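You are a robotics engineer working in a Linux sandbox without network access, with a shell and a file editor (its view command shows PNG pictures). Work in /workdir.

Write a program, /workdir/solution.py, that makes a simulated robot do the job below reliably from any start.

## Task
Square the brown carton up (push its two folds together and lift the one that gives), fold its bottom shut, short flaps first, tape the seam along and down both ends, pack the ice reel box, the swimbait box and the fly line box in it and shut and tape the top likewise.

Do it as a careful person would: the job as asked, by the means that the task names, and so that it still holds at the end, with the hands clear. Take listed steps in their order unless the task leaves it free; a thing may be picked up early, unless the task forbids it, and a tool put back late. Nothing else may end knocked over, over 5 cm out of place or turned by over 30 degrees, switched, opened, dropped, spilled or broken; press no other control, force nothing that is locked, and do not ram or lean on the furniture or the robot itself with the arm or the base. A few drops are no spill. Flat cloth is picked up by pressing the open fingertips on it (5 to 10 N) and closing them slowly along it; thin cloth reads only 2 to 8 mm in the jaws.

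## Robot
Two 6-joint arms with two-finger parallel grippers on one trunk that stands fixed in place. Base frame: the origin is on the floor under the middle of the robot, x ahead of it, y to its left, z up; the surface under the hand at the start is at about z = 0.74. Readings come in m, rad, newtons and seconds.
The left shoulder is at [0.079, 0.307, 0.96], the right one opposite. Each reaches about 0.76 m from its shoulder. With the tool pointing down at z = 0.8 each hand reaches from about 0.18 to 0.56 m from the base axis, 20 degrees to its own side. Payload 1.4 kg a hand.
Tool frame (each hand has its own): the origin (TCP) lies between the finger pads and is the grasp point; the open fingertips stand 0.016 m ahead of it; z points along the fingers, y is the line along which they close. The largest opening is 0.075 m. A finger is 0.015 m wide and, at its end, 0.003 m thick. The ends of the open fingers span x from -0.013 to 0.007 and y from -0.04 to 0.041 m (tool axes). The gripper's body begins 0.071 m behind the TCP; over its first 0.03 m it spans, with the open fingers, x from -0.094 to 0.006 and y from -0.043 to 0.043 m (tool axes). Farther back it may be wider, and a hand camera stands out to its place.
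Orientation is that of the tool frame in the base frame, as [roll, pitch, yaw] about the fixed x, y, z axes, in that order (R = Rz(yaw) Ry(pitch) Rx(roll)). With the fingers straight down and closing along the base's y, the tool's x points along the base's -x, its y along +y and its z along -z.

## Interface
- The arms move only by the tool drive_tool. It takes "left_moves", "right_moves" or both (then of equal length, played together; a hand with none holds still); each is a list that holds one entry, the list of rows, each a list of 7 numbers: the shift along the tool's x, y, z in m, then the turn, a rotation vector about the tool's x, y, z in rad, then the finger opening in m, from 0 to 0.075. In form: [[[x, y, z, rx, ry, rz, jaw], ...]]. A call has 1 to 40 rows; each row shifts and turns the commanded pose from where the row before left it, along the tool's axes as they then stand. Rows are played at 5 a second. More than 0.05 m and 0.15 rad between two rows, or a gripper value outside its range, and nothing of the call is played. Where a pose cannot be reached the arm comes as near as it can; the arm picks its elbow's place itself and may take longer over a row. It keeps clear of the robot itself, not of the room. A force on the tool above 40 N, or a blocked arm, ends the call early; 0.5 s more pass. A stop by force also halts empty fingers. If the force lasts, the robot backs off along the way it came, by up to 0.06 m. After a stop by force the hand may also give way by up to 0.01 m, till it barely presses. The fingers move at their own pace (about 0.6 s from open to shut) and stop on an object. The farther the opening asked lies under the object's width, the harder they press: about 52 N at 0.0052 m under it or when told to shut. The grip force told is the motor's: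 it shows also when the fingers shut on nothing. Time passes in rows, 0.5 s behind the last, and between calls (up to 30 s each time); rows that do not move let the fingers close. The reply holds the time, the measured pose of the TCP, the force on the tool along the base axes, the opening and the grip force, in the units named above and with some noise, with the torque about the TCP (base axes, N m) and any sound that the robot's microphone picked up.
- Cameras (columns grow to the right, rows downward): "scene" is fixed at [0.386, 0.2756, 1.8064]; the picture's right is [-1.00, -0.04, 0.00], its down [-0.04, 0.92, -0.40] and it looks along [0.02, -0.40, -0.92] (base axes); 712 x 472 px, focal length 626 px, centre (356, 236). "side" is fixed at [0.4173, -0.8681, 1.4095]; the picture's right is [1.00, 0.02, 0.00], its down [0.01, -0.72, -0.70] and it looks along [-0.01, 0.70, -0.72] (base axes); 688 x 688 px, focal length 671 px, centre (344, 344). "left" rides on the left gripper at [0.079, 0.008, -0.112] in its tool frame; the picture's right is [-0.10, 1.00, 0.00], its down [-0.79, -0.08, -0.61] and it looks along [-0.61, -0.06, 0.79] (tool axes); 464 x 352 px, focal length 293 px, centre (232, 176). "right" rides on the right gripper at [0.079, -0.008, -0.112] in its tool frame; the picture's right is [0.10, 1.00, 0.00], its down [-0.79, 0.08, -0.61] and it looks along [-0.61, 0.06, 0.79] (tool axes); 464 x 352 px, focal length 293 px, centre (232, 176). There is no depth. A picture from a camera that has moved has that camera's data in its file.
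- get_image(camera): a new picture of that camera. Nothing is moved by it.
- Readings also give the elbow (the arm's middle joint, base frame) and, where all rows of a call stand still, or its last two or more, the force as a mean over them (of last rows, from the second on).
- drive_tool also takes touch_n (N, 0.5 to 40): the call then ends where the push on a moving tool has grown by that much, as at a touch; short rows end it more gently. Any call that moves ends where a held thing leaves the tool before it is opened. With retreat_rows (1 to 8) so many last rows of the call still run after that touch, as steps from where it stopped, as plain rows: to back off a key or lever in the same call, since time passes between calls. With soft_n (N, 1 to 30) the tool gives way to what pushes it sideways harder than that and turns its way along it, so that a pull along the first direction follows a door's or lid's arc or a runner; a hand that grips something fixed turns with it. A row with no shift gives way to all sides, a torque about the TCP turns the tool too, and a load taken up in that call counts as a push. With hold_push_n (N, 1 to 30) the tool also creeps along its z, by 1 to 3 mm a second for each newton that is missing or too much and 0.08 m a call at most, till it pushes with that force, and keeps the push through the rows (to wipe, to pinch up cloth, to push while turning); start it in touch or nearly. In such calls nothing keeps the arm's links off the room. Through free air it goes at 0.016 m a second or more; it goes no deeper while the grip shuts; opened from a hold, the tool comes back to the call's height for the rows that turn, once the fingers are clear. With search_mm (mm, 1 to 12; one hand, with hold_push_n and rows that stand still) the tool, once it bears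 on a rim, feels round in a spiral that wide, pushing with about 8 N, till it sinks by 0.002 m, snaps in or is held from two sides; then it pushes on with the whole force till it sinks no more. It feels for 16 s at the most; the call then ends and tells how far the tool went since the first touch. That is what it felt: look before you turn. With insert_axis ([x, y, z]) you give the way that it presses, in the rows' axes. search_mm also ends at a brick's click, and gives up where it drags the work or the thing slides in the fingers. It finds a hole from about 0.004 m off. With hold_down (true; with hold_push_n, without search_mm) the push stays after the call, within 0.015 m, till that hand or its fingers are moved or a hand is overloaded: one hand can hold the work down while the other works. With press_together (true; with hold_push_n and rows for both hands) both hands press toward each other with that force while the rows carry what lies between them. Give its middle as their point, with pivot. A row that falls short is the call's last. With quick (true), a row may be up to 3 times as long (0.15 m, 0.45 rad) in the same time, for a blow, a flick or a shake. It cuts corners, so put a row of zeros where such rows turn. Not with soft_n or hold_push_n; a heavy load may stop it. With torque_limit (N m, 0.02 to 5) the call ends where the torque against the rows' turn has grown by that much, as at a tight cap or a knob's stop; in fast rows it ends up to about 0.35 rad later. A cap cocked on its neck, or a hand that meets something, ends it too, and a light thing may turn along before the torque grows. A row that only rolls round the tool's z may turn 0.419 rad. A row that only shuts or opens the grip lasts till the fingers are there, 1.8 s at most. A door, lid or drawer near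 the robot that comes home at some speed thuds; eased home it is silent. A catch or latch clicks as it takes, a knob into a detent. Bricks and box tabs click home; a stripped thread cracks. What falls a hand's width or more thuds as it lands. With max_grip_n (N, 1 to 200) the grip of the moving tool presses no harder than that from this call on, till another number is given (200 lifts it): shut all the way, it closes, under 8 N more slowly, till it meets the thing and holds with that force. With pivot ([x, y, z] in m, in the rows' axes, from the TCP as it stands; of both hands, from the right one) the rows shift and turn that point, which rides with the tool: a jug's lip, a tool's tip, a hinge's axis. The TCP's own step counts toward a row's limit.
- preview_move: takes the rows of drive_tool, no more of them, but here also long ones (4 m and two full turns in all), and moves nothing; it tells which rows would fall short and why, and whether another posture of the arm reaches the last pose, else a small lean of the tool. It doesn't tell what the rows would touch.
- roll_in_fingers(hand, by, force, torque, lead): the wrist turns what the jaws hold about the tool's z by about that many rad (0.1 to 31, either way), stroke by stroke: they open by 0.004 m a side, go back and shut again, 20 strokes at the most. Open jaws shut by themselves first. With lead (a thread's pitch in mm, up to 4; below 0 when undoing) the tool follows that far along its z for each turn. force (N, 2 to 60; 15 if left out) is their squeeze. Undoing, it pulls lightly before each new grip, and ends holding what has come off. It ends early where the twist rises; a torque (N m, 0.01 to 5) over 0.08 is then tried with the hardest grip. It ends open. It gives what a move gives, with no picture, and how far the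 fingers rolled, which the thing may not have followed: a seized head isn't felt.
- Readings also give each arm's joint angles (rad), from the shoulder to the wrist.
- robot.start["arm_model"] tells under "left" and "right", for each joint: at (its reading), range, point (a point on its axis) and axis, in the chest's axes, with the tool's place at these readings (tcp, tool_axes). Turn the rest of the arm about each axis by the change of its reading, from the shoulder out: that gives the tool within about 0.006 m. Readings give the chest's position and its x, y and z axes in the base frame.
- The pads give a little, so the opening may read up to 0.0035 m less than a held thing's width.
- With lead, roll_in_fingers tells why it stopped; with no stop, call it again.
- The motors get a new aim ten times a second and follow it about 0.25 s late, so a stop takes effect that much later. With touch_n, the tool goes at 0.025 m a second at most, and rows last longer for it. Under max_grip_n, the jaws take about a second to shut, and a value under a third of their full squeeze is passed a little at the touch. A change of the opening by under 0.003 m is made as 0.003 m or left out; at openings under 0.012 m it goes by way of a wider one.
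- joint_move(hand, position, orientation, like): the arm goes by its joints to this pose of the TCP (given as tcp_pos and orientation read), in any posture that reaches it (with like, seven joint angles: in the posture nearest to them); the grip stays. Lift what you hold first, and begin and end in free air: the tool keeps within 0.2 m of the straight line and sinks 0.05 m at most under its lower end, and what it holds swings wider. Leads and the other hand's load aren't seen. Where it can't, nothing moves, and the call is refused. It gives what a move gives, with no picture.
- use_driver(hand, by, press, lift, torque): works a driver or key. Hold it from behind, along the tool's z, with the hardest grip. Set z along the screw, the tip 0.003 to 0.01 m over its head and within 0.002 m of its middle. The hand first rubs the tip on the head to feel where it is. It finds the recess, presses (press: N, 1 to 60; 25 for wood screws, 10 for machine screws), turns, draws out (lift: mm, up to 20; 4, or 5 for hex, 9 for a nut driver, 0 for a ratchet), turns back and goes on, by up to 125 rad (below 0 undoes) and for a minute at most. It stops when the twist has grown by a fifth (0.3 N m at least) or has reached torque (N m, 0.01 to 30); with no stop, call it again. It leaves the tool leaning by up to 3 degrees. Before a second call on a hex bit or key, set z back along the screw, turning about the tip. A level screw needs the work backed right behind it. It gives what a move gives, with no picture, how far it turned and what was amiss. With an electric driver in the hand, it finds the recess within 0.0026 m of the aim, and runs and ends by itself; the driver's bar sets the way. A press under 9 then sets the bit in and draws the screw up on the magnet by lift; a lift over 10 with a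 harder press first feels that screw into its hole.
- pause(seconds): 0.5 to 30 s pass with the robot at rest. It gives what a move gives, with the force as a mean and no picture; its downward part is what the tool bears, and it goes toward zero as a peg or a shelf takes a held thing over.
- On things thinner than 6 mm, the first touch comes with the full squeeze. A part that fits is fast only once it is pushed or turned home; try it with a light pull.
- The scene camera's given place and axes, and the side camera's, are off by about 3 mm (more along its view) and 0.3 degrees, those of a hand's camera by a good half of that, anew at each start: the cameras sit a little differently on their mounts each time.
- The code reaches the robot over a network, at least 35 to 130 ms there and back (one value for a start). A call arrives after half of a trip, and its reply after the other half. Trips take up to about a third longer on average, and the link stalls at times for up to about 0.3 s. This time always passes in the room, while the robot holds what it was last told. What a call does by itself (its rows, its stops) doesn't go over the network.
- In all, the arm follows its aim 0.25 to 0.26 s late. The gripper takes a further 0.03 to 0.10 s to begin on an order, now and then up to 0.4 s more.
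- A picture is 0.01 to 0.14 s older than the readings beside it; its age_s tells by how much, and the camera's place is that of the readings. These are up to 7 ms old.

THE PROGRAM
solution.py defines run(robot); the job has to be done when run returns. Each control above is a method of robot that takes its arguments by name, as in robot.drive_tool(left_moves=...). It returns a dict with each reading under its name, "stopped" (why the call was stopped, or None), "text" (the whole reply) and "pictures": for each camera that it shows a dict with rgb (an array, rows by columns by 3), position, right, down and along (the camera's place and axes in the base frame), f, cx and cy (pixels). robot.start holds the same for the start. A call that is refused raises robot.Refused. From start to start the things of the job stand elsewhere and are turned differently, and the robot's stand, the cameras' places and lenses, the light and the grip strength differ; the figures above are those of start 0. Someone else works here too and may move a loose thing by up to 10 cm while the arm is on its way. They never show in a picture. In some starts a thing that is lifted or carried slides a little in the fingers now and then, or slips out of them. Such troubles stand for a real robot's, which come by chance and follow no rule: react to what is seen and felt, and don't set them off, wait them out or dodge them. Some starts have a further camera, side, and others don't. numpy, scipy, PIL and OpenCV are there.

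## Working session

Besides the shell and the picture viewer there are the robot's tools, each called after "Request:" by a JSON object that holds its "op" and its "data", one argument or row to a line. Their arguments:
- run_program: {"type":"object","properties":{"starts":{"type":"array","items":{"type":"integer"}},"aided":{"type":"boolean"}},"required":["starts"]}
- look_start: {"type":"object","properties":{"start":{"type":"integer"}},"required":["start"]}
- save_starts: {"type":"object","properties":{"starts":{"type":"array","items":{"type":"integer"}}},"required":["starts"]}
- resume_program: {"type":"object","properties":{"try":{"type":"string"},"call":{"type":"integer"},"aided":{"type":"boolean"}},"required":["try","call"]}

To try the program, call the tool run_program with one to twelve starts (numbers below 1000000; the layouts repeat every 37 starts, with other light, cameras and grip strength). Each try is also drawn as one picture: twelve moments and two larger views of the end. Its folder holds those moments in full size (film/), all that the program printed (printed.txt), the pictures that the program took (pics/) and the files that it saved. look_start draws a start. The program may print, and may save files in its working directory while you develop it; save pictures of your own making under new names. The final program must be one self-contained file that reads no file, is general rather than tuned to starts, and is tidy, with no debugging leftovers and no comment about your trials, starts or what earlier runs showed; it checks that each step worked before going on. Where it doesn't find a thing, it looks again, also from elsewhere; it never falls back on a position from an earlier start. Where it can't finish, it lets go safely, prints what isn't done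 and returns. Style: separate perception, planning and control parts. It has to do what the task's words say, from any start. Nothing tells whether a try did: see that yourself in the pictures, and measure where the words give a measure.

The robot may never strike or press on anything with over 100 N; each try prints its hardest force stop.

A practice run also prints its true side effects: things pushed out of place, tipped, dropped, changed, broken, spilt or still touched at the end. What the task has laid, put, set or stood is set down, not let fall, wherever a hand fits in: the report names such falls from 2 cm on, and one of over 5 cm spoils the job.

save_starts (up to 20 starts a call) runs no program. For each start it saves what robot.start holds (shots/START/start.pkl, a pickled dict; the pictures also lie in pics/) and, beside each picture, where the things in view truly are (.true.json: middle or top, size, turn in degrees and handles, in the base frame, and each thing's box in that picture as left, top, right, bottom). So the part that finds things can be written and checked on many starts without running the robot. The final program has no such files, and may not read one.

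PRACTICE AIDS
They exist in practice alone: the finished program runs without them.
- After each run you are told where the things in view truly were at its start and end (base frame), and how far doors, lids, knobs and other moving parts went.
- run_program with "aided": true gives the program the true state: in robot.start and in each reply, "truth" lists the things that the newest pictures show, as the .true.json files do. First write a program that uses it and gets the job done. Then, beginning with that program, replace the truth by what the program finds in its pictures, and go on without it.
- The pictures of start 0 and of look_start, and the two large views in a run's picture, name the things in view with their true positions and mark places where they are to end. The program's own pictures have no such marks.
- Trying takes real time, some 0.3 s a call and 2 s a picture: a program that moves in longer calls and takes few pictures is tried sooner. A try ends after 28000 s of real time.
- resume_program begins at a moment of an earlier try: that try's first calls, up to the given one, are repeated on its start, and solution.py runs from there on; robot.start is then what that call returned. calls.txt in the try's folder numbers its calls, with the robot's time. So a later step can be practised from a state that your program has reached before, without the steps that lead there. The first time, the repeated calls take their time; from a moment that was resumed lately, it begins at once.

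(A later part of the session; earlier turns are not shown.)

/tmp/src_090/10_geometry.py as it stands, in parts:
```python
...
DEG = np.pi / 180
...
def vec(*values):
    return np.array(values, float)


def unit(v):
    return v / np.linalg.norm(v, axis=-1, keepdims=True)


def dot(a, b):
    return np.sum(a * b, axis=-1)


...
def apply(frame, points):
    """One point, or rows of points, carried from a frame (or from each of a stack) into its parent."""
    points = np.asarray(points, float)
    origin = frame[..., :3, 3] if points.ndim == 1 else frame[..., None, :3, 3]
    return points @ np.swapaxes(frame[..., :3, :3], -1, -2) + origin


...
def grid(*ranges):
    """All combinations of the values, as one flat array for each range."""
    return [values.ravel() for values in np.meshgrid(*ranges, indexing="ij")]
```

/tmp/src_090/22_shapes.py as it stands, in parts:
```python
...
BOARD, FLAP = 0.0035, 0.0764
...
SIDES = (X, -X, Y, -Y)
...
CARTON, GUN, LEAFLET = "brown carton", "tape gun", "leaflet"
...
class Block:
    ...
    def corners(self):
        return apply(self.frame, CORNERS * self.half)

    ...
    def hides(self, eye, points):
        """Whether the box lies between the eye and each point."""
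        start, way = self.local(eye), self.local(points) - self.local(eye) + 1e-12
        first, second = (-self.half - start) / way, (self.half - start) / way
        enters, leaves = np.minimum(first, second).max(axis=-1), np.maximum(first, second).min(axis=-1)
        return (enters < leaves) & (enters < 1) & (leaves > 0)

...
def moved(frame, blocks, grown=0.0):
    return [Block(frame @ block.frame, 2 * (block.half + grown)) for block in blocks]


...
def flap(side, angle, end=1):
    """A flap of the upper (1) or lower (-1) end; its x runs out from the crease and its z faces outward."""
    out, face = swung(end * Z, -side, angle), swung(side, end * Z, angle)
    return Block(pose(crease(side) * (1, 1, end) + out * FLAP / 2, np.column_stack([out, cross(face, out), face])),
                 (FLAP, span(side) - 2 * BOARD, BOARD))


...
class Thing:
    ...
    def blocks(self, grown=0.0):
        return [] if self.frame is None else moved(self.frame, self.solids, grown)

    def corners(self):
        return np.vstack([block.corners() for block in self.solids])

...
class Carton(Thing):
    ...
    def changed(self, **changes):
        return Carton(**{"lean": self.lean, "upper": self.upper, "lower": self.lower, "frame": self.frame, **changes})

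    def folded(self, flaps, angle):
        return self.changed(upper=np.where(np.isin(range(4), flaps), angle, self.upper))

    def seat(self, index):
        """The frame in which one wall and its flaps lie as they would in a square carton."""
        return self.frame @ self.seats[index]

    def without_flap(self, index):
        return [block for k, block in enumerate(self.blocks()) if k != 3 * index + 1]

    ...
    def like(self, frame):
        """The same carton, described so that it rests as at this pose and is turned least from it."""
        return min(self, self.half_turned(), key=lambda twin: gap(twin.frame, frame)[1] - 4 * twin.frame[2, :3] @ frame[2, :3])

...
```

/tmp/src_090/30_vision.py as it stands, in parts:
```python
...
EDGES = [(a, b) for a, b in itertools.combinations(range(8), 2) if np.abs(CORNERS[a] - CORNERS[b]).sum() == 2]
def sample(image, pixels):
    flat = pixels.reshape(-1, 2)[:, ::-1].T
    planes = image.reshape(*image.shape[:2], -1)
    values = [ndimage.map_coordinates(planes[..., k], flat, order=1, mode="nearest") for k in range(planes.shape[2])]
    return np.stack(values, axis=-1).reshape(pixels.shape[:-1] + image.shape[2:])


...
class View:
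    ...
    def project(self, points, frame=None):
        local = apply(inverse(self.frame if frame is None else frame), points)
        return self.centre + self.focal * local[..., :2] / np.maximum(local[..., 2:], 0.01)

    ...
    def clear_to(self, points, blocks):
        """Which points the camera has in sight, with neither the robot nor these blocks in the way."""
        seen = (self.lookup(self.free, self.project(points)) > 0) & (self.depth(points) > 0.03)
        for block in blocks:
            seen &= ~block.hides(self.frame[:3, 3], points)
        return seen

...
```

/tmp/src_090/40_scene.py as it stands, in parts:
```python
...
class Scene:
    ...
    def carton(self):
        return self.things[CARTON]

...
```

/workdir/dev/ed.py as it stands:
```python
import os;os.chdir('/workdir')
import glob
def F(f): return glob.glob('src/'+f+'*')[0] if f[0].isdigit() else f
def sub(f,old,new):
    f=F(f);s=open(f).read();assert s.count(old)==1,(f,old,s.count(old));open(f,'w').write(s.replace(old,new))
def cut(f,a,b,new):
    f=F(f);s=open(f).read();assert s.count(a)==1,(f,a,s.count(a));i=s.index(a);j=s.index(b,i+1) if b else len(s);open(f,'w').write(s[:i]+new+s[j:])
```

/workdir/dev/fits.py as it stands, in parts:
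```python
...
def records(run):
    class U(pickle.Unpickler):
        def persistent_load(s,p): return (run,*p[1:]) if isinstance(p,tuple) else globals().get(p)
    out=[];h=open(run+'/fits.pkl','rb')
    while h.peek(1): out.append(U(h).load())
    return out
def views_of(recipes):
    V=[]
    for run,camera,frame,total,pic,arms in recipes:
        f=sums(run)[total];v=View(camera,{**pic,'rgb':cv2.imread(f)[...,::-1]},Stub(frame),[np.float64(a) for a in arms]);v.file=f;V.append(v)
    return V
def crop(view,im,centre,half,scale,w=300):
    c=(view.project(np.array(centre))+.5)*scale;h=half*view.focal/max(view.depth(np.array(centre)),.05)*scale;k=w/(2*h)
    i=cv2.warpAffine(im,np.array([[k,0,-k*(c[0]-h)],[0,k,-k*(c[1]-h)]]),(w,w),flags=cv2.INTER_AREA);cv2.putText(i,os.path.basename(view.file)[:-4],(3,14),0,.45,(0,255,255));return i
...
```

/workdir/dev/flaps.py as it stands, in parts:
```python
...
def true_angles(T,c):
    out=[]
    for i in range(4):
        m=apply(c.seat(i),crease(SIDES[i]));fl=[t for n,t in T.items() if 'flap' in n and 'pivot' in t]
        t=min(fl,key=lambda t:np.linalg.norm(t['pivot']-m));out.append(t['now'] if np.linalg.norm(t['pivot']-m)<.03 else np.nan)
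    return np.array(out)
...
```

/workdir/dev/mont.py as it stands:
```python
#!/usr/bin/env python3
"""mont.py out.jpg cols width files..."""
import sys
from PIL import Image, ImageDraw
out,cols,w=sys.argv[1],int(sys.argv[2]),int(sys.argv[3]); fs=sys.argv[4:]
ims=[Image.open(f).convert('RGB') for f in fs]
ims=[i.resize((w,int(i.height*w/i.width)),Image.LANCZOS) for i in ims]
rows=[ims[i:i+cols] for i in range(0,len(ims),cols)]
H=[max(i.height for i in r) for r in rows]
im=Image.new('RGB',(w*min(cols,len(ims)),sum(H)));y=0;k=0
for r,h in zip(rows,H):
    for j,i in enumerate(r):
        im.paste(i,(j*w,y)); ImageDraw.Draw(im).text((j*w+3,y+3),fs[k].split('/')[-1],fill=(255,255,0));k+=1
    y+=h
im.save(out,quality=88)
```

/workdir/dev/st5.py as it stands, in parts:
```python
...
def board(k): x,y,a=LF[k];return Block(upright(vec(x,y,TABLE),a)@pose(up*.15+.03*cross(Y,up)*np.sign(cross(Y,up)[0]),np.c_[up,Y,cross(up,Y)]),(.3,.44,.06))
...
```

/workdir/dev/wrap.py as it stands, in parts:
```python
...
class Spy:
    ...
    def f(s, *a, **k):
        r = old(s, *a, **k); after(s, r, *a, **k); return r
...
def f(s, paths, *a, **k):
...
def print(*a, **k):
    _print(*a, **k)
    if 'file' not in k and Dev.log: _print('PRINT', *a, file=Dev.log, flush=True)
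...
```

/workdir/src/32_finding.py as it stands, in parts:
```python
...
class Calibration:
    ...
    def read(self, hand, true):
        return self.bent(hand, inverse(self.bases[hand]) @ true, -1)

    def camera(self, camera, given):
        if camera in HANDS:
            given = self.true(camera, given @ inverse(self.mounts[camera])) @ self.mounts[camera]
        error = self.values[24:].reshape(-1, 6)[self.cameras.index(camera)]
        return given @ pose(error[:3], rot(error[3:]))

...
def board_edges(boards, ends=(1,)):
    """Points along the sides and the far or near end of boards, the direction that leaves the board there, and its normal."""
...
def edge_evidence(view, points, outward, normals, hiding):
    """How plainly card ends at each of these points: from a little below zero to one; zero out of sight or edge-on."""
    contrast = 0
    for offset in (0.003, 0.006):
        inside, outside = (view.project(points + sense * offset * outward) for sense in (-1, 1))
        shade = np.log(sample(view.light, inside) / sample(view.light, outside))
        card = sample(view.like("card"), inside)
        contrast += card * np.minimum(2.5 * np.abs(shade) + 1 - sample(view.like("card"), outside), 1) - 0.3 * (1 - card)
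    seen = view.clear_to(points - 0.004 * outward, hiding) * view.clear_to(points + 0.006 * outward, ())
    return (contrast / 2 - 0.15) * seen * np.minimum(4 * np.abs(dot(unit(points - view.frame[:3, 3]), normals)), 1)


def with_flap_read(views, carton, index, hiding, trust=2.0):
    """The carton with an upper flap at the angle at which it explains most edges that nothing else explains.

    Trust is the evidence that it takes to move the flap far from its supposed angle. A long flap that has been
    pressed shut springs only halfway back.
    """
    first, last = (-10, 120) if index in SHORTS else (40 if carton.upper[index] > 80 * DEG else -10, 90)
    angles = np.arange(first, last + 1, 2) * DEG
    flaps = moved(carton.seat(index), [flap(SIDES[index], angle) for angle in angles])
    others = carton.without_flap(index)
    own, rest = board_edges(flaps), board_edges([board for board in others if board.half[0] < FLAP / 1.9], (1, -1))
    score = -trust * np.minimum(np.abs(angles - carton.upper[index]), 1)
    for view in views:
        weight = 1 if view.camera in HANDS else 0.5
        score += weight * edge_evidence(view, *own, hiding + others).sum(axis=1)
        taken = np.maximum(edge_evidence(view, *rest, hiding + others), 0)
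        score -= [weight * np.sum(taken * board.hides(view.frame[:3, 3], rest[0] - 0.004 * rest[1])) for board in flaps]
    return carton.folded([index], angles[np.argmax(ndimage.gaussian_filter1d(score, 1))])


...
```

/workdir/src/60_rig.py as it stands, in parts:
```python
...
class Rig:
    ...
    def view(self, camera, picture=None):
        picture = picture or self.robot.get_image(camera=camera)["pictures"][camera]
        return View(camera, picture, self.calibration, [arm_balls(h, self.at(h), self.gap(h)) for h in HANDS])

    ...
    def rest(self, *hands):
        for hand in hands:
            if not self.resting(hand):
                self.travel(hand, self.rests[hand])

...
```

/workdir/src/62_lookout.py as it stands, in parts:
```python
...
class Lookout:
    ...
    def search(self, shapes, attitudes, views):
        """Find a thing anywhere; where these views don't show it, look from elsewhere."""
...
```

View /workdir/v/a.jpg

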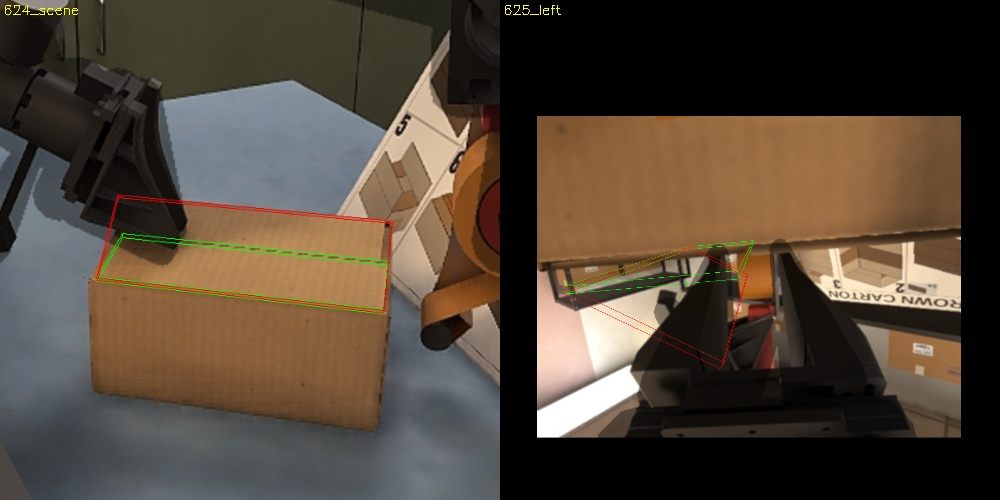

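```bash
cd /workdir; cat dev/flapreg.py; cat dev/vis.py | head -12; grep -B3 -A1 "slipped past" runs/090_start29/log.txt | cut -c1-250 | head -16
```

```text
"""flapreg.py RUN.. : errors of flap readings in logged inspections, new against old code"""
import sys
runs=sys.argv[1:]; sys.argv=['x']
exec(open('/workdir/dev/flaps.py').read().split("if __name__=='__main__'")[0].split('\n',1)[1])
new=with_flap_read
o=open('/tmp/src_090/32_finding.py').read(); G=dict(globals()); exec(o[o.index('def board_edges'):o.index('def tape_contrasts')],G); old=G['with_flap_read']
E=[]
for run in runs:
    for r in records(run):
        c=r[6]
        if r[1]!='refined' or c.name!=CARTON or c.is_flat() or not c.stands() or len(r[3])<4 or not any(v[1] in HANDS for v in r[3][:1]+r[3][2:3]): continue
        true=true_angles(r[2],c)
        if np.nanmax(true)<20 or np.isnan(true).any(): continue
        if r[3][0][1] not in HANDS and true[2:].min()<80: continue
        V=views_of(r[3]); c=c.changed(upper=true*DEG)
        for i in (range(4) if true[2:].max()<20 else LONGS):
            if true[i]<20: continue
            for vs,tag in ((V,'all'),([v for v in V if v.camera!='side'],'noside')):
                e=[f(vs,c,i,r[5][0]).upper[i]/DEG-true[i] for f in (old,new)]; E.append(e)
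                if np.abs(e).max()>7: print(run[5:],r[0],i,tag,true.round(),np.round(e),flush=True)
E=np.abs(E); print(len(E),(E>7).sum(0),np.median(E,0))
import time,sys,json,glob,pickle,os;sys.path[:0]=['/workdir','/workdir/dev']
exec(''.join(open(f).read() for f in sorted(glob.glob('/workdir/src/[1-3]*.py'))))
np.set_printoptions(precision=3,suppress=True,linewidth=200)
from layouts import truth
def load(f):
    p=json.load(open(f[:-4]+'.json'));p['rgb']=cv2.imread(f)[...,::-1];return p
def draw(view,outlines=(),blocks=(),scale=1,mask=True):
    im=view.rgb[...,::-1].copy()
    if mask:im[view.free==0]*=.5
    im=cv2.resize(im.astype(np.uint8),None,fx=scale,fy=scale,interpolation=cv2.INTER_CUBIC);P=lambda p:tuple(int(v) for v in np.clip((p+.5)*scale*8-4,-1e5,1e5))
    for b in blocks:
        c=view.project(b.corners())
[331 574s] begin_strip:2977 | l[ 0.376 -0.153  0.957] e[ 8. -8. 21.] 5.2d F[ 1. -0.  3.] g60 f1:fbf-1 f1:bbf-3 w87 b 91 90 57 58 t 0 0 2? 0 @0.483,-0.134,0.866 y146 t90
[332 576s] begin_strip:2977 | l[ 0.374 -0.15   0.93 ] e[ 14. -17.  32.] 8.9d F[-0.  0.  8.] g40 f1:fbf-3 f1:bbf-3 w87 b 91 90 84 85 t 0 0 2? 0 @0.483,-0.134,0.866 y146 t90
[333 579s] begin_strip:2977 | l[ 0.375 -0.147  0.915] e[ 35. -43.  70.] 19.8d F[ 0. -1. 20.] g30 f4:fbf-5 f0:bbf-5 f4:rbf-6 w87 b 91 90 90 90 t 0 0 2? 0 @0.483,-0.134,0.866 y146 t90
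PRINT trying again: a long flap has slipped past the fingers
[337 582s] withdraw:2386 | l[ 0.381 -0.154  0.934] e[ 6. -7. 20.] 4.9d F[-1.  1.  5.] g30 f1:fbf-2 f1:bbf-1 | r[ 0.588 -0.286  1.057] e[ -3.  -1. -12.] 3.7d F[-1. -0. -5.] g22 held[-0. -4.  1.] roller[153.   3.   2.] true[156.   5.   2.] w87 b 91 90 
--
[447 732s] begin_strip:2977 | l[ 0.372 -0.149  0.954] e[ 6. -6. 18.] 4.5d F[ 1. -0.  4.] g60 f1:fbf-1 f1:bbf-2 w88 b 91 89 59 61 t 0 0 2? 1 @0.480,-0.130,0.866 y146 t90
[448 734s] begin_strip:2977 | l[ 0.368 -0.147  0.929] e[ 11. -16.  31.] 7.8d F[0. 1. 8.] g40 f1:fbf-2 f1:bbf-3 w88 b 91 90 85 87 t 0 0 2? 1 @0.480,-0.130,0.866 y146 t90
[449 736s] begin_strip:2977 | l[ 0.37  -0.147  0.915] e[ 32. -45.  70.] 20.3d F[-0. -0. 20.] g30 f4:fbf-5 f4:bbf-5 f4:rbf-5 w88 b 91 90 90 90 t 0 0 2? 1 @0.480,-0.130,0.866 y146 t90
PRINT trying again: a long flap has slipped past the fingers
[453 739s] withdraw:2386 | l[ 0.374 -0.154  0.935] e[ 5. -7. 19.] 4.8d F[1. 1. 5.] g30 f1:fbf-2 f1:bbf-2 | r[ 0.581 -0.283  1.059] e[ -5.  -1. -12.] 3.6d F[-0.  0. -4.] g22 held[-0. -3.  2.] roller[152.  -0.   3.] true[152.   0.   3.] w88 b 91 90 82 
--
[499 805s] begin_strip:2977 | l[ 0.373 -0.146  0.955] e[ 8. -5. 19.] 4.6d F[ 0. -0.  3.] g60 f1:fbf+1 f1:bbf-3 w88 b 91 89 58 61 t 0 0 1? 1 @0.479,-0.130,0.866 y146 t90
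[500 807s] begin_strip:2977 | l[ 0.37  -0.141  0.929] e[ 13. -12.  31.] 7.6d F[-0. -0.  7.] g40 f1:fbf-2 f1:bbf-3 w88 b 91 90 85 88 t 0 0 1? 1 @0.479,-0.130,0.866 y146 t90
[501 809s] begin_strip:2977 | l[ 0.372 -0.145  0.916] e[ 35. -44.  70.] 19.9d F[-1. -0. 20.] g30 f4:fbf-6 f4:bbf-5 f4:rbf-4 w88 b 91 90 90 90 t 0 0 1? 1 @0.479,-0.130,0.866 y146 t90
PRINT trying again: a long flap has slipped past the fingers
```

```bash
cd /workdir; grep "begin_strip.* g30 " runs/0[6789]*/log.txt | grep "F\[.* [12][0-9]\.\]" | python3 -c "
import sys,re
n=0
for l in sys.stdin:
    m=re.search(r' b (\S+) (\S+) (\S+) (\S+) t (\S+) (\S+) (\S+) (\S+) @',l)
    if not m: continue
    a=[float(x.strip('?').replace('-','0') if x.strip('?')=='-' else x.strip('?')) for x in m.groups()]
    v=a[6:8] if a[4]>40 else a[2:4]; n+=1
    if min(v)<80: print(l[:40],a)
print(n)"; cat dev/flaps.py | head -30
```

```text
runs/073_start7/log.txt:[625 1109s] begi [90.0, 90.0, 90.0, 90.0, 90.0, 90.0, 90.0, 27.0]
99
"""flaps.py RUN.. : read all flaps in logged carton fits, against the truth"""
exec(open('/workdir/dev/fits.py').read().split("if __name__")[0])
def true_angles(T,c):
    out=[]
    for i in range(4):
        m=apply(c.seat(i),crease(SIDES[i]));fl=[t for n,t in T.items() if 'flap' in n and 'pivot' in t]
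        t=min(fl,key=lambda t:np.linalg.norm(t['pivot']-m));out.append(t['now'] if np.linalg.norm(t['pivot']-m)<.03 else np.nan)
    return np.array(out)
if __name__=='__main__':
  for run in sys.argv[1:]:
    for r in records(run):
        c=r[6]
        if r[1]!='refined' or c.name!=CARTON or c.is_flat() or not c.stands() or r[3][0][1] not in HANDS: continue
        V=views_of(r[3]);t=time.time();true=true_angles(r[2],c)
        read=[with_flap_read(V,c,i,r[5][0]).upper[i]/DEG for i in range(4)]
        wrong=[with_flap_read(V,c.folded([i],(0 if true[i]>20 else 58)*DEG),i,r[5][0]).upper[i]/DEG for i in range(4)]
        print(r[0],os.path.basename(V[0].file),'true',true.round(),'belief',(c.upper/DEG).round(),'read',np.round(read),'wrong prior',np.round(wrong),f'{(time.time()-t)/8:.2f}s')
```

```bash
cd /workdir; cp -r src /tmp/src_092; cat > /tmp/e.py <<'E'
exec(open('/workdir/dev/ed.py').read())
sub('32','''def with_flap_read(''','''def seen_through(view, boards, hiding):
    """For each board, at how many spots of its outer half the view plainly shows something else than card."""
    spots = np.column_stack(grid((0.1, 0.45, 0.8), np.linspace(-0.85, 0.85, 6), [0]))
    points = np.array([apply(board.frame, spots * board.half) for board in boards])
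    other = (view.light > 0.3) * (1 - ndimage.maximum_filter(view.like("card"), 7))
    return np.sum(sample(other, view.project(points)) * view.clear_to(points, hiding), axis=1)


def with_flap_read(''')
sub('32','''        score += weight * edge_evidence(view, *own, hiding + others).sum(axis=1)
''','''        score += weight * (edge_evidence(view, *own, hiding + others).sum(axis=1) - seen_through(view, flaps, hiding + others) / 2)
''')
sub('32','''rest[0] - 0.004 * rest[1])) for board in flaps]''','''rest[0] - 0.006 * rest[1])) for board in flaps]''')
E
python3 /tmp/e.py; sed -i "s#/tmp/src_090/#/tmp/src_092/#" dev/flapreg.py; cat > /tmp/b.py <<'E'
exec(open('/workdir/dev/flaps.py').read().split("if __name__=='__main__'")[0].split('\n',1)[1])
new=with_flap_read
o=open('/tmp/src_092/32_finding.py').read(); G=dict(globals()); exec(o[o.index('def board_edges'):o.index('def tape_contrasts')],G); old=G['with_flap_read']
for run in sorted(glob.glob('runs/092_*')):
    for r in records(run):
        if r[1]!='flap' or (run.endswith('39') and r[0]>650): continue
        hid,i,tr=r[5]; t=true_angles(r[2],r[4])[i]; V=views_of(r[3])
        a,b=(f(V,r[4],i,hid,tr).upper[i]/DEG for f in (old,new))
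        if abs(a-t)>6 or abs(b-t)>6: print(run[-2:],r[0],i,len(V),'true',round(t),'belief',round(r[4].upper[i]/DEG),'old',round(a),'new',round(b))
E
python3 /tmp/b.py & timeout 570 python3 dev/flapreg.py runs/092_start{39,49,53,56,66,68} runs/090_start29; wait
```

```text
090_start29 180 0 all [90.  0.  0.  0.] [-10. -10.]
090_start29 180 0 noside [90.  0.  0.  0.] [-8. -8.]
090_start29 180 0 all [90.  0.  0.  0.] [-12. -12.]
090_start29 180 0 noside [90.  0.  0.  0.] [-8. -8.]
090_start29 198 0 all [91.  0.  0.  0.] [-9. -9.]
090_start29 198 0 all [91.  0.  0.  0.] [-9. -9.]
84 [6 6] [0.85 0.85]
39 146 0 3 true 56 belief 58 old 74 new 74
39 599 3 2 true 90 belief 90 old 58 new 58
39 640 3 2 true 90 belief 90 old 58 new 58
49 149 0 3 true 99 belief 74 old 86 new 86
49 359 3 3 true 90 belief 90 old 78 new 78
49 606 0 3 true 0 belief 0 old 14 new 14
49 606 2 3 true 1 belief 0 old 20 new 20
49 720 0 3 true 0 belief 0 old 14 new 14
49 720 1 3 true 0 belief 0 old 30 new 30
49 720 2 3 true 1 belief 11 old 24 new 24
56 121 0 3 true 87 belief 57 old 94 new 94
56 222 2 2 true 90 belief 90 old 68 new 68
66 533 0 3 true 57 belief 58 old 70 new 70
73 618 3 2 true 90 belief 90 old 58 new 58
```

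```bash
cd /workdir; cat > /tmp/c.py <<'E'
exec(open('/workdir/dev/flaps.py').read().split("if __name__=='__main__'")[0].split('\n',1)[1])
def parts(run,call,idx):
    r=[r for r in records(run) if r[1]=='flap' and r[0]==call and r[5][1]==idx][0]
    hiding,index,tr=r[5]; carton=r[4]; views=views_of(r[3])
    angles=np.arange(44,91,4)*DEG; print(run,call,'true',true_angles(r[2],carton).round(),'belief',(carton.upper/DEG).round()); print('      ',(angles/DEG).round(1))
    flaps = moved(carton.seat(index), [flap(SIDES[index], angle) for angle in angles])
    others = carton.without_flap(index)
    own, rest = board_edges(flaps), board_edges([board for board in others if board.half[0] < FLAP / 1.9], (1, -1))
    for view in views:
        e=edge_evidence(view, *own, hiding + others)
        print(view.camera[:2],'end',e[:,:12].sum(1).round(1)); print('  side',e[:,12:].sum(1).round(1))
        print('  thru',seen_through(view, flaps, hiding + others).round(1))
        taken = np.maximum(edge_evidence(view, *rest, hiding + others), 0)
        print('  takn',np.round([np.sum(taken * board.hides(view.frame[:3, 3], rest[0] - 0.006 * rest[1])) for board in flaps],1), taken.sum(1).round(1))
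parts('runs/092_start39',599,3); parts('runs/092_start73',618,3); parts('runs/092_start56',222,2); parts('runs/092_start39',146,0)
E
python3 /tmp/c.py
```

```text
runs/092_start39 599 true [90. 90. 90. 90.] belief [90. 90. 84. 90.]
       [44. 48. 52. 56. 60. 64. 68. 72. 76. 80. 84. 88.]
sc end [-3.4 -1.   3.2  7.6  6.1  0.  -0.9 -0.7 -0.7 -0.7 -0.7  0.7]
  side [3.9 4.  4.5 4.6 4.9 5.  5.1 4.9 5.6 5.2 5.1 4.6]
  thru [0. 0. 0. 0. 0. 0. 0. 0. 0. 0. 0. 0.]
  takn [0. 0. 0. 0. 0. 0. 0. 0. 0. 0. 0. 0.] [0. 0. 0. 0. 0. 0. 0.]
le end [-0.8  0.   0.4 -0.4 -0.4 -0.2 -0.3 -0.3 -0.2  0.  -0.4 -0.3]
  side [-1.  -0.5 -1.2 -0.9 -0.9 -0.8 -0.8 -0.8 -0.9 -0.8 -1.2 -0.9]
  thru [0.7 0.  0.  0.6 0.1 0.1 0.1 0.  1.7 1.1 0.8 0. ]
  takn [0. 0. 0. 0. 0. 0. 0. 0. 0. 0. 0. 0.] [0. 0. 0. 0. 0. 0. 0.]
runs/092_start73 618 true [90. 90. 90. 90.] belief [90. 90. 88. 90.]
       [44. 48. 52. 56. 60. 64. 68. 72. 76. 80. 84. 88.]
sc end [-4.  -3.3  1.9  7.5  7.4  0.6 -0.4 -0.4 -0.4 -0.7 -0.8 -0.5]
  side [1.1 1.2 2.  2.7 3.2 3.5 3.8 4.5 4.9 5.  5.1 5.2]
  thru [0. 0. 0. 0. 0. 0. 0. 0. 0. 0. 0. 0.]
  takn [0. 0. 0. 0. 0. 0. 0. 0. 0. 0. 0. 0.] [0. 0. 0. 0. 0. 0. 0.]
le end [-0.8 -0.8 -1.  -0.9 -0.6 -0.9 -1.  -1.  -0.6 -0.  -0.4 -0.3]
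  side [-1.3 -0.6 -1.2 -1.2 -0.9 -0.9 -0.9 -0.8 -0.8 -0.8 -1.1 -0.9]
  thru [1.  0.1 0.6 1.2 0.1 1.  0.2 0.2 2.  0.9 1.5 0.9]
  takn [0. 0. 0. 0. 0. 0. 0. 0. 0. 0. 0. 0.] [0. 0. 0. 0. 0. 0. 0.]
runs/092_start56 222 true [90. 90. 90. 90.] belief [90. 90. 90. 90.]
       [44. 48. 52. 56. 60. 64. 68. 72. 76. 80. 84. 88.]
sc end [-0.3 -0.6 -0.4 -1.1 -0.7 -0.9 -0.2 -0.4 -0.4 -0.8 -0.7 -0.4]
  side [-0.6 -0.  -0.2 -0.   0.7  0.7 -0.1  0.   0.6  1.4  2.2  1.3]
  thru [0.2 0.1 0.1 0.  0.  0.  0.  0.  0.  0.  0.  0. ]
  takn [0. 0. 0. 0. 0. 0. 0. 0. 0. 0. 0. 0.] [0. 0. 0. 0. 0. 0. 0.]
le end [ 0.   0.   0.   0.   0.   0.8  0.8  0.3  0.1 -0.2  0.4  0.7]
  side [-0.8 -0.9 -0.9 -0.8  0.1  0.8  1.6  0.3  0.4 -0.9 -1.  -0.9]
  thru [0.  0.  0.  0.  0.  0.  0.  0.  1.3 1.  0.  0. ]
  takn [0. 0. 0. 0. 0. 0. 0. 0. 0. 0. 0. 0.] [0. 0. 0. 0. 0. 0. 0.]
runs/092_start39 146 true [56.  0. -2.  0.] belief [58.  0. -2.  0.]
       [44. 48. 52. 56. 60. 64. 68. 72. 76. 80. 84. 88.]
ri end [-0.5  2.1  4.5  5.8  6.7  5.9  6.3  6.5  7.1  6.5  6.7  6.6]
  side [ 0.2  0.1 -0.1 -0.2 -0.2  0.1  0.   0.1  0.1  0.3  0.2  0.1]
  thru [0. 0. 0. 0. 0. 0. 0. 0. 0. 0. 0. 0.]
  takn [0. 0. 0. 0. 0. 0. 0. 0. 0. 0. 0. 0.] [0. 0. 0. 0. 0. 0. 0.]
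le end [-1.2 -1.1 -1.   0.   0.   0.   0.   0.   0.   0.   0.   0. ]
  side [-0.4 -0.6 -0.3  0.   0.   0.   0.   0.   0.   0.   0.   0. ]
  thru [1.5 1.2 0.  0.  0.  0.  0.  0.  0.  0.  0.  0. ]
  takn [0. 0. 0. 0. 0. 0. 0. 0. 0. 0. 0. 0.] [0. 0. 0. 0. 0. 0. 0.]
sc end [ 0.7  0.6  0.5  0.3 -0.1 -0.1  0.   0.   0.   0.   0.   0. ]
  side [-0.3 -0.4  0.1  0.  -0.  -0.   0.   0.   0.   0.   0.   0. ]
  thru [0. 0. 0. 0. 0. 0. 0. 0. 0. 0. 0. 0.]
  takn [0. 0. 0. 0. 0. 0. 0. 0. 0. 0. 0. 0.] [0. 0. 0. 0. 0. 0. 0.]
```

```bash
cd /workdir; cat > /tmp/e.py <<'E'
exec(open('/workdir/dev/ed.py').read())
sub('32','''    seen = view.clear_to(points - 0.004 * outward, hiding) * view.clear_to(points + 0.006 * outward, ())
    return (contrast / 2 - 0.15) * seen * np.minimum(4 * np.abs(dot(unit(points - view.frame[:3, 3]), normals)), 1)
''','''    facing = dot(unit(view.frame[:3, 3] - points), normals)
    on_face = points - 0.004 * outward + 0.6 * BOARD * np.sign(facing)[..., None] * normals
    seen = view.clear_to(on_face, hiding) * view.clear_to(points + 0.006 * outward, ())
    return (contrast / 2 - 0.15) * seen * np.minimum(4 * np.abs(facing), 1)
''')
E
python3 /tmp/e.py; python3 /tmp/c.py | grep "takn\|runs"; python3 /tmp/b.py & timeout 570 python3 dev/flapreg.py runs/090_start{29,13,24,30,32,33,35} runs/089_start{18,21,22} | tail -40; wait
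```

```text
runs/092_start39 599 true [90. 90. 90. 90.] belief [90. 90. 84. 90.]
  takn [27.9 27.9 27.9 27.9 27.9 21.4 20.6 20.  18.4 16.  14.5 13.6] [12.2  0.   5.7  0.  10.1  0.   0. ]
  takn [0. 0. 0. 0. 0. 0. 0. 0. 0. 0. 0. 0.] [0.  0.  0.  0.  0.6 0.  0. ]
runs/092_start73 618 true [90. 90. 90. 90.] belief [90. 90. 88. 90.]
  takn [16.6 16.6 17.3 18.2 19.  14.6 17.9 17.1 15.5 13.9 12.5 11.1] [9.9 0.  5.4 0.  9.6 0.  0. ]
  takn [0. 0. 0. 0. 0. 0. 0. 0. 0. 0. 0. 0.] [0.  0.  0.  0.  0.1 0.  0. ]
runs/092_start56 222 true [90. 90. 90. 90.] belief [90. 90. 90. 90.]
  takn [0.6 0.6 0.6 0.6 0.6 0.6 0.6 0.6 0.6 0.6 0.6 0.6] [ 0.   0.   0.6 16.9  7.6  0.   0. ]
  takn [0. 0. 0. 0. 0. 0. 0. 0. 0. 0. 0. 0.] [0. 0. 0. 0. 0. 0. 0.]
runs/092_start39 146 true [56.  0. -2.  0.] belief [58.  0. -2.  0.]
  takn [0.1 0.1 0.1 0.1 0.1 0.1 0.1 0.1 0.1 0.1 0.  0. ] [0.2 5.1 0.  6.6 0.2 2.7 5.4]
  takn [0.  0.  0.  0.2 0.  0.  0.  0.  0.  0.  0.  0. ] [0.  6.2 0.  4.4 0.  0.  0. ]
  takn [0. 0. 0. 0. 0. 0. 0. 0. 0. 0. 0. 0.] [ 1.2  9.4  0.  16.4  0.   9.8 18.3]
39 146 0 3 true 56 belief 58 old 74 new 76
39 599 3 2 true 90 belief 90 old 58 new 90
39 640 3 2 true 90 belief 90 old 58 new 90
49 149 0 3 true 99 belief 74 old 86 new 86
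49 359 3 3 true 90 belief 90 old 78 new 78
49 606 0 3 true 0 belief 0 old 14 new 18
49 606 2 3 true 1 belief 0 old 20 new 20
49 720 0 3 true 0 belief 0 old 14 new 14
49 720 1 3 true 0 belief 0 old 30 new 30
49 720 2 3 true 1 belief 11 old 24 new 22
56 121 0 3 true 87 belief 57 old 94 new 92
56 222 2 2 true 90 belief 90 old 68 new 68
66 533 0 3 true 57 belief 58 old 70 new 72
68 171 0 3 true 88 belief 56 old 84 new 80
73 618 3 2 true 90 belief 90 old 58 new 90
090_start29 180 0 all [90.  0.  0.  0.] [-10. -12.]
090_start29 180 0 noside [90.  0.  0.  0.] [ -8. -12.]
090_start29 180 0 all [90.  0.  0.  0.] [-12. -12.]
090_start29 180 0 noside [90.  0.  0.  0.] [ -8. -12.]
090_start29 198 0 all [91.  0.  0.  0.] [-9. -9.]
090_start29 198 0 noside [91.  0.  0.  0.] [-7. -9.]
090_start29 198 0 all [91.  0.  0.  0.] [-9. -9.]
090_start29 198 0 noside [91.  0.  0.  0.] [-5. -9.]
090_start24 181 0 noside [95. -1. -1.  0.] [9. 5.]
090_start24 334 3 noside [90. 90. 90. 90.] [-16. -16.]
090_start24 602 0 noside [86. 87.  0. -1.] [ 0. 22.]
090_start24 602 0 noside [86. 87.  0. -1.] [ 0. 22.]
090_start32 345 3 all [90. 91. 90. 90.] [-8. -8.]
090_start32 345 3 noside [90. 91. 90. 90.] [-10.  -8.]
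090_start33 158 0 noside [58.  0.  0.  0.] [-12.  -8.]
090_start33 158 0 noside [58.  0.  0.  0.] [-10.  -8.]
090_start33 196 0 noside [101.   0.   0.   0.] [7. 7.]
090_start33 196 0 noside [101.   0.   0.   0.] [7. 7.]
090_start33 355 3 noside [90. 90. 90. 90.] [-14.  -0.]
090_start35 239 0 all [89. 67.  0.  0.] [7. 7.]
090_start35 239 0 noside [89. 67.  0.  0.] [7. 7.]
090_start35 377 3 all [90. 90. 90. 90.] [-16. -16.]
090_start35 377 3 noside [90. 90. 90. 90.] [-16. -16.]
090_start35 568 1 noside [89. 65.  0. -1.] [13. 13.]
090_start35 568 1 noside [89. 65.  0. -1.] [13. 13.]
089_start18 335 2 all [90. 90. 90. 90.] [ -8. -22.]
089_start18 335 2 noside [90. 90. 90. 90.] [ -8. -22.]
089_start18 335 3 noside [90. 90. 90. 90.] [-30. -30.]
089_start18 340 3 all [90. 90. 90. 90.] [-12. -12.]
089_start18 340 3 noside [90. 90. 90. 90.] [-12. -12.]
089_start18 793 3 all [90. 90. 90. 90.] [ -0. -28.]
089_start21 187 0 all [102.   0.   0.   0.] [-24. -22.]
089_start21 187 0 noside [102.   0.   0.   0.] [  4. -24.]
089_start21 187 0 all [102.   0.   0.   0.] [-26. -24.]
089_start21 187 0 noside [102.   0.   0.   0.] [-26. -24.]
089_start21 376 3 all [90. 90. 90. 90.] [-16.  -0.]
089_start21 376 3 noside [90. 90. 90. 90.] [-16.  -0.]
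089_start22 332 2 noside [90. 90. 90. 90.] [ -0. -16.]
816 [31 34] [0.9 0.8]
```

```bash
cd /workdir; cat > /tmp/c.py <<'E'
exec(open('/workdir/dev/flaps.py').read().split("if __name__=='__main__'")[0].split('\n',1)[1])
rows=[]
def parts(run,call,index,A):
    r=[r for r in records(run) if r[1]=='refined' and r[0]==call and r[4].name==CARTON][-1]
    hiding=r[5][0]; carton=r[6].changed(upper=true_angles(r[2],r[6])*DEG); views=views_of(r[3])
    angles=np.arange(54,91,4)*DEG; print(run,call,'true',true_angles(r[2],carton).round()); print('      ',(angles/DEG).round(1))
    flaps = moved(carton.seat(index), [flap(SIDES[index], angle) for angle in angles])
    others = carton.without_flap(index); ims=[]
    own, rest = board_edges(flaps), board_edges([board for board in others if board.half[0] < FLAP / 1.9], (1, -1))
    for view in views:
        e=edge_evidence(view, *own, hiding + others)
        taken = np.maximum(edge_evidence(view, *rest, hiding + others), 0)
        print(view.camera[:2],'own',e.sum(1).round(1),'thru',seen_through(view, flaps, hiding + others).round(),'takn',np.round([np.sum(taken * board.hides(view.frame[:3, 3], rest[0] - 0.006 * rest[1])) for board in flaps]))
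        v=view; im=np.uint8(v.rgb[...,::-1]*(0.6+0.4*v.free[...,None])).copy(); k=2; im=cv2.resize(im,None,fx=k,fy=k)
        for c,col in ((carton,(0,255,0)),(carton.folded([index],A*DEG),(0,0,255))):
            b=c.blocks()[3*index+1]; P=v.project(b.corners())*k
            for a,e in EDGES: cv2.line(im,tuple(np.int32(P[a])),tuple(np.int32(P[e])),col,1)
        ims.append(crop(v,im,carton.frame[:3,3]+vec(0,0,.05),.17,k,380))
    rows.append(np.hstack((ims+[0*ims[0]]*4)[:4]))
parts('runs/089_start18',793,3,62); parts('runs/089_start18',335,3,60); parts('runs/090_start35',377,3,74)
cv2.imwrite('v/a.jpg',np.vstack(rows))
E
python3 /tmp/c.py
```

```text
runs/089_start18 793 true [90. 90. 90. 90.]
       [54. 58. 62. 66. 70. 74. 78. 82. 86. 90.]
sc own [-1.9 -1.2 -0.6 -0.  -0.1 -0.4 -0.6  0.   1.6  1.9] thru [5. 3. 0. 0. 0. 0. 0. 0. 0. 0.] takn [0. 0. 0. 0. 0. 0. 0. 0. 0. 0.]
si own [-1.7 -1.3  0.2  2.5  6.7  4.8  4.6  4.6  4.   2.7] thru [0. 0. 0. 0. 0. 0. 0. 0. 0. 0.] takn [3. 3. 4. 4. 4. 4. 7. 8. 9. 9.]
ri own [ 0.2  1.8  3.5  2.5 -3.  -2.8 -3.2 -3.4 -1.5  2.3] thru [1. 1. 1. 1. 1. 1. 1. 2. 2. 1.] takn [4. 4. 3. 3. 3. 3. 3. 3. 2. 5.]
le own [-1.1 -0.1 -0.  -0.6 -1.7 -3.1 -3.3 -3.5 -2.8  1.4] thru [5. 1. 1. 1. 2. 3. 3. 1. 0. 1.] takn [0. 0. 0. 0. 1. 1. 1. 1. 1. 1.]
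runs/089_start18 335 true [90. 90. 90. 90.]
       [54. 58. 62. 66. 70. 74. 78. 82. 86. 90.]
sc own [-1.  -1.  -0.4 -0.6 -0.1 -0.3 -0.8  0.3  1.6  0.7] thru [0. 0. 0. 0. 0. 0. 0. 0. 0. 0.] takn [0. 0. 0. 0. 0. 0. 0. 0. 0. 0.]
si own [-1.6 -2.6 -2.7 -2.5  0.9  0.7  2.1  3.6  3.6  2.8] thru [0. 0. 0. 0. 0. 0. 0. 0. 0. 0.] takn [0. 1. 1. 2. 2. 2. 2. 2. 2. 3.]
le own [ 0.   0.2  0.   2.   2.3  0.7 -0.3 -0.6 -1.2  1.7] thru [1. 1. 1. 0. 0. 0. 0. 0. 0. 0.] takn [2. 2. 2. 2. 2. 2. 2. 2. 2. 4.]
ri own [ 1.   4.7  3.  -0.4 -1.2 -0.6 -0.6 -1.5 -1.5 -1.1] thru [1. 2. 3. 3. 3. 3. 3. 3. 3. 3.] takn [5. 5. 4. 4. 4. 4. 4. 3. 3. 2.]
runs/090_start35 377 true [90. 90. 90. 90.]
       [54. 58. 62. 66. 70. 74. 78. 82. 86. 90.]
sc own [-7.3 -6.8 -6.7 -5.9 -2.7 10.3  2.4  3.1  2.9  1.8] thru [10.  6.  6.  3.  0.  0.  0.  0.  0.  0.] takn [13. 14. 14. 14. 14. 16. 19. 12.  9.  8.]
si own [-1.3 -0.9 -0.   0.3  1.9  4.2  3.4  2.9  2.8  2.9] thru [0. 0. 0. 0. 0. 0. 0. 0. 0. 0.] takn [13. 12. 12. 12. 11. 11. 10. 10. 10. 10.]
ri own [-0.6  0.2 -0.1  0.2  0.5  0.5 -0.2  0.  -0.7 -0.2] thru [0. 0. 0. 1. 1. 0. 0. 0. 0. 0.] takn [1. 0. 0. 0. 0. 0. 0. 0. 0. 0.]
le own [-2.4 -4.1 -5.  -4.2  5.8  3.8  0.5  0.2 -0.   0.7] thru [8. 9. 6. 2. 0. 0. 0. 0. 0. 0.] takn [0. 0. 0. 0. 0. 0. 0. 0. 0. 0.]
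```

View /workdir/v/a.jpg

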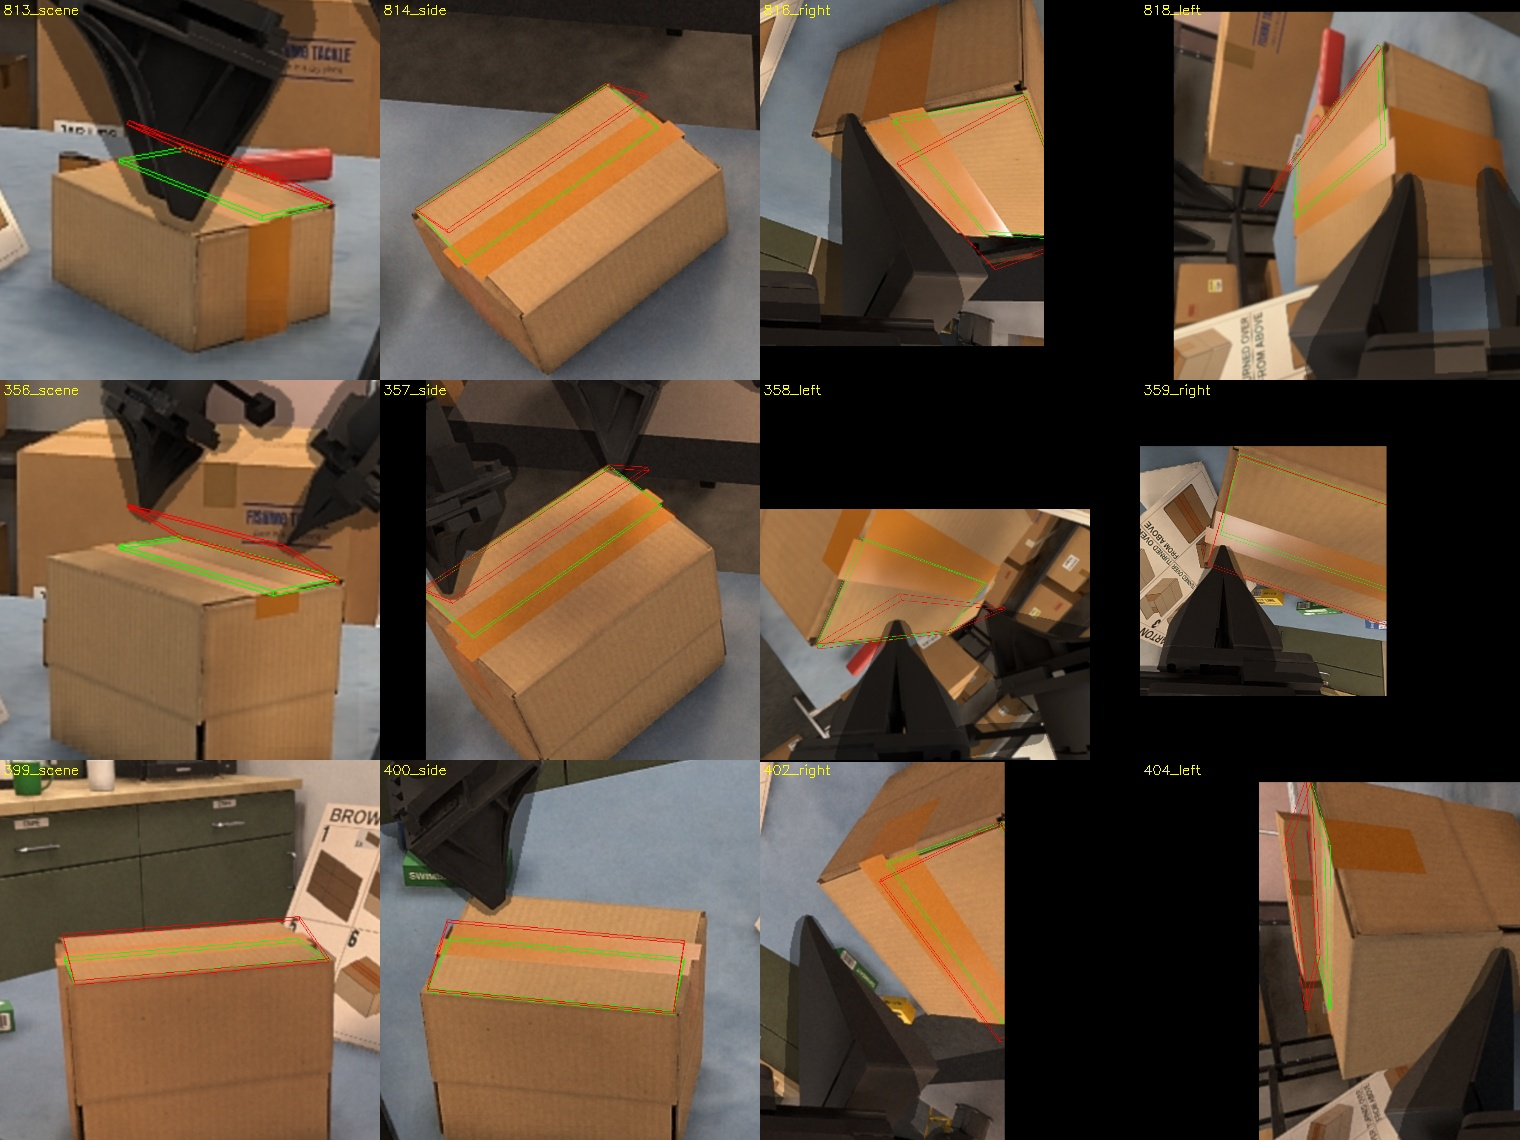

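```bash
cd /workdir; cat > /tmp/e.py <<'E'
exec(open('/workdir/dev/ed.py').read())
sub('32','''    own, rest = board_edges(flaps), board_edges([board for board in others if board.half[0] < FLAP / 1.9], (1, -1))
''','''    own, opposite = board_edges(flaps), board_edges([carton.blocks()[3 * (index ^ 1) + 1]], (1, -1))
''')
sub('32','''        taken = np.maximum(edge_evidence(view, *rest, hiding + others), 0)
        score -= [weight * np.sum(taken * board.hides(view.frame[:3, 3], rest[0] - 0.006 * rest[1])) for board in flaps]
''','''        taken, spots = np.maximum(edge_evidence(view, *opposite, hiding + others), 0), opposite[0] - 0.006 * opposite[1]
        score -= [weight * np.sum(taken * board.hides(view.frame[:3, 3], spots)) for board in flaps]
''')
E
python3 /tmp/e.py; python3 dev/mont.py v/a.jpg 2 600 runs/090_start35/pics/40[24]_*.png;  python3 /tmp/b.py | grep -v "^49" & timeout 570 python3 dev/flapreg.py runs/090_start{29,13,24,30,32,33,35} runs/089_start{18,21,22} | uniq | tail -40; wait
```

```text
39 146 0 3 true 56 belief 58 old 74 new 76
39 599 3 2 true 90 belief 90 old 58 new 90
39 640 3 2 true 90 belief 90 old 58 new 90
56 121 0 3 true 87 belief 57 old 94 new 92
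56 222 2 2 true 90 belief 90 old 68 new 68
66 533 0 3 true 57 belief 58 old 70 new 72
73 618 3 2 true 90 belief 90 old 58 new 90
090_start29 180 0 all [90.  0.  0.  0.] [-10. -12.]
090_start29 180 0 noside [90.  0.  0.  0.] [ -8. -12.]
090_start29 180 0 all [90.  0.  0.  0.] [-12. -12.]
090_start29 180 0 noside [90.  0.  0.  0.] [ -8. -12.]
090_start29 198 0 all [91.  0.  0.  0.] [-9. -9.]
090_start29 198 0 noside [91.  0.  0.  0.] [-7. -9.]
090_start29 198 0 all [91.  0.  0.  0.] [-9. -9.]
090_start29 198 0 noside [91.  0.  0.  0.] [-5. -9.]
090_start24 181 0 noside [95. -1. -1.  0.] [9. 9.]
090_start24 334 3 noside [90. 90. 90. 90.] [-16. -16.]
090_start24 602 0 noside [86. 87.  0. -1.] [ 0. 22.]
090_start32 345 3 all [90. 91. 90. 90.] [-8. -6.]
090_start32 345 3 noside [90. 91. 90. 90.] [-10.  -8.]
090_start33 158 0 noside [58.  0.  0.  0.] [-12.  -8.]
090_start33 158 0 noside [58.  0.  0.  0.] [-10.  -8.]
090_start33 196 0 noside [101.   0.   0.   0.] [7. 7.]
090_start33 355 3 noside [90. 90. 90. 90.] [-14.  -0.]
090_start35 239 0 all [89. 67.  0.  0.] [7. 7.]
090_start35 239 0 noside [89. 67.  0.  0.] [7. 7.]
090_start35 377 3 all [90. 90. 90. 90.] [-16. -16.]
090_start35 377 3 noside [90. 90. 90. 90.] [-16. -16.]
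090_start35 568 1 noside [89. 65.  0. -1.] [13. 13.]
089_start18 335 2 all [90. 90. 90. 90.] [-8. -8.]
089_start18 335 2 noside [90. 90. 90. 90.] [-8. -8.]
089_start18 335 3 noside [90. 90. 90. 90.] [-30. -30.]
089_start18 340 3 all [90. 90. 90. 90.] [-12. -12.]
089_start18 340 3 noside [90. 90. 90. 90.] [-12. -12.]
089_start21 187 0 all [102.   0.   0.   0.] [-24. -24.]
089_start21 187 0 all [102.   0.   0.   0.] [-26. -26.]
089_start21 187 0 noside [102.   0.   0.   0.] [-26. -26.]
089_start21 376 3 all [90. 90. 90. 90.] [-16.  -4.]
089_start21 376 3 noside [90. 90. 90. 90.] [-16. -16.]
816 [31 32] [0.9 0.9]
```

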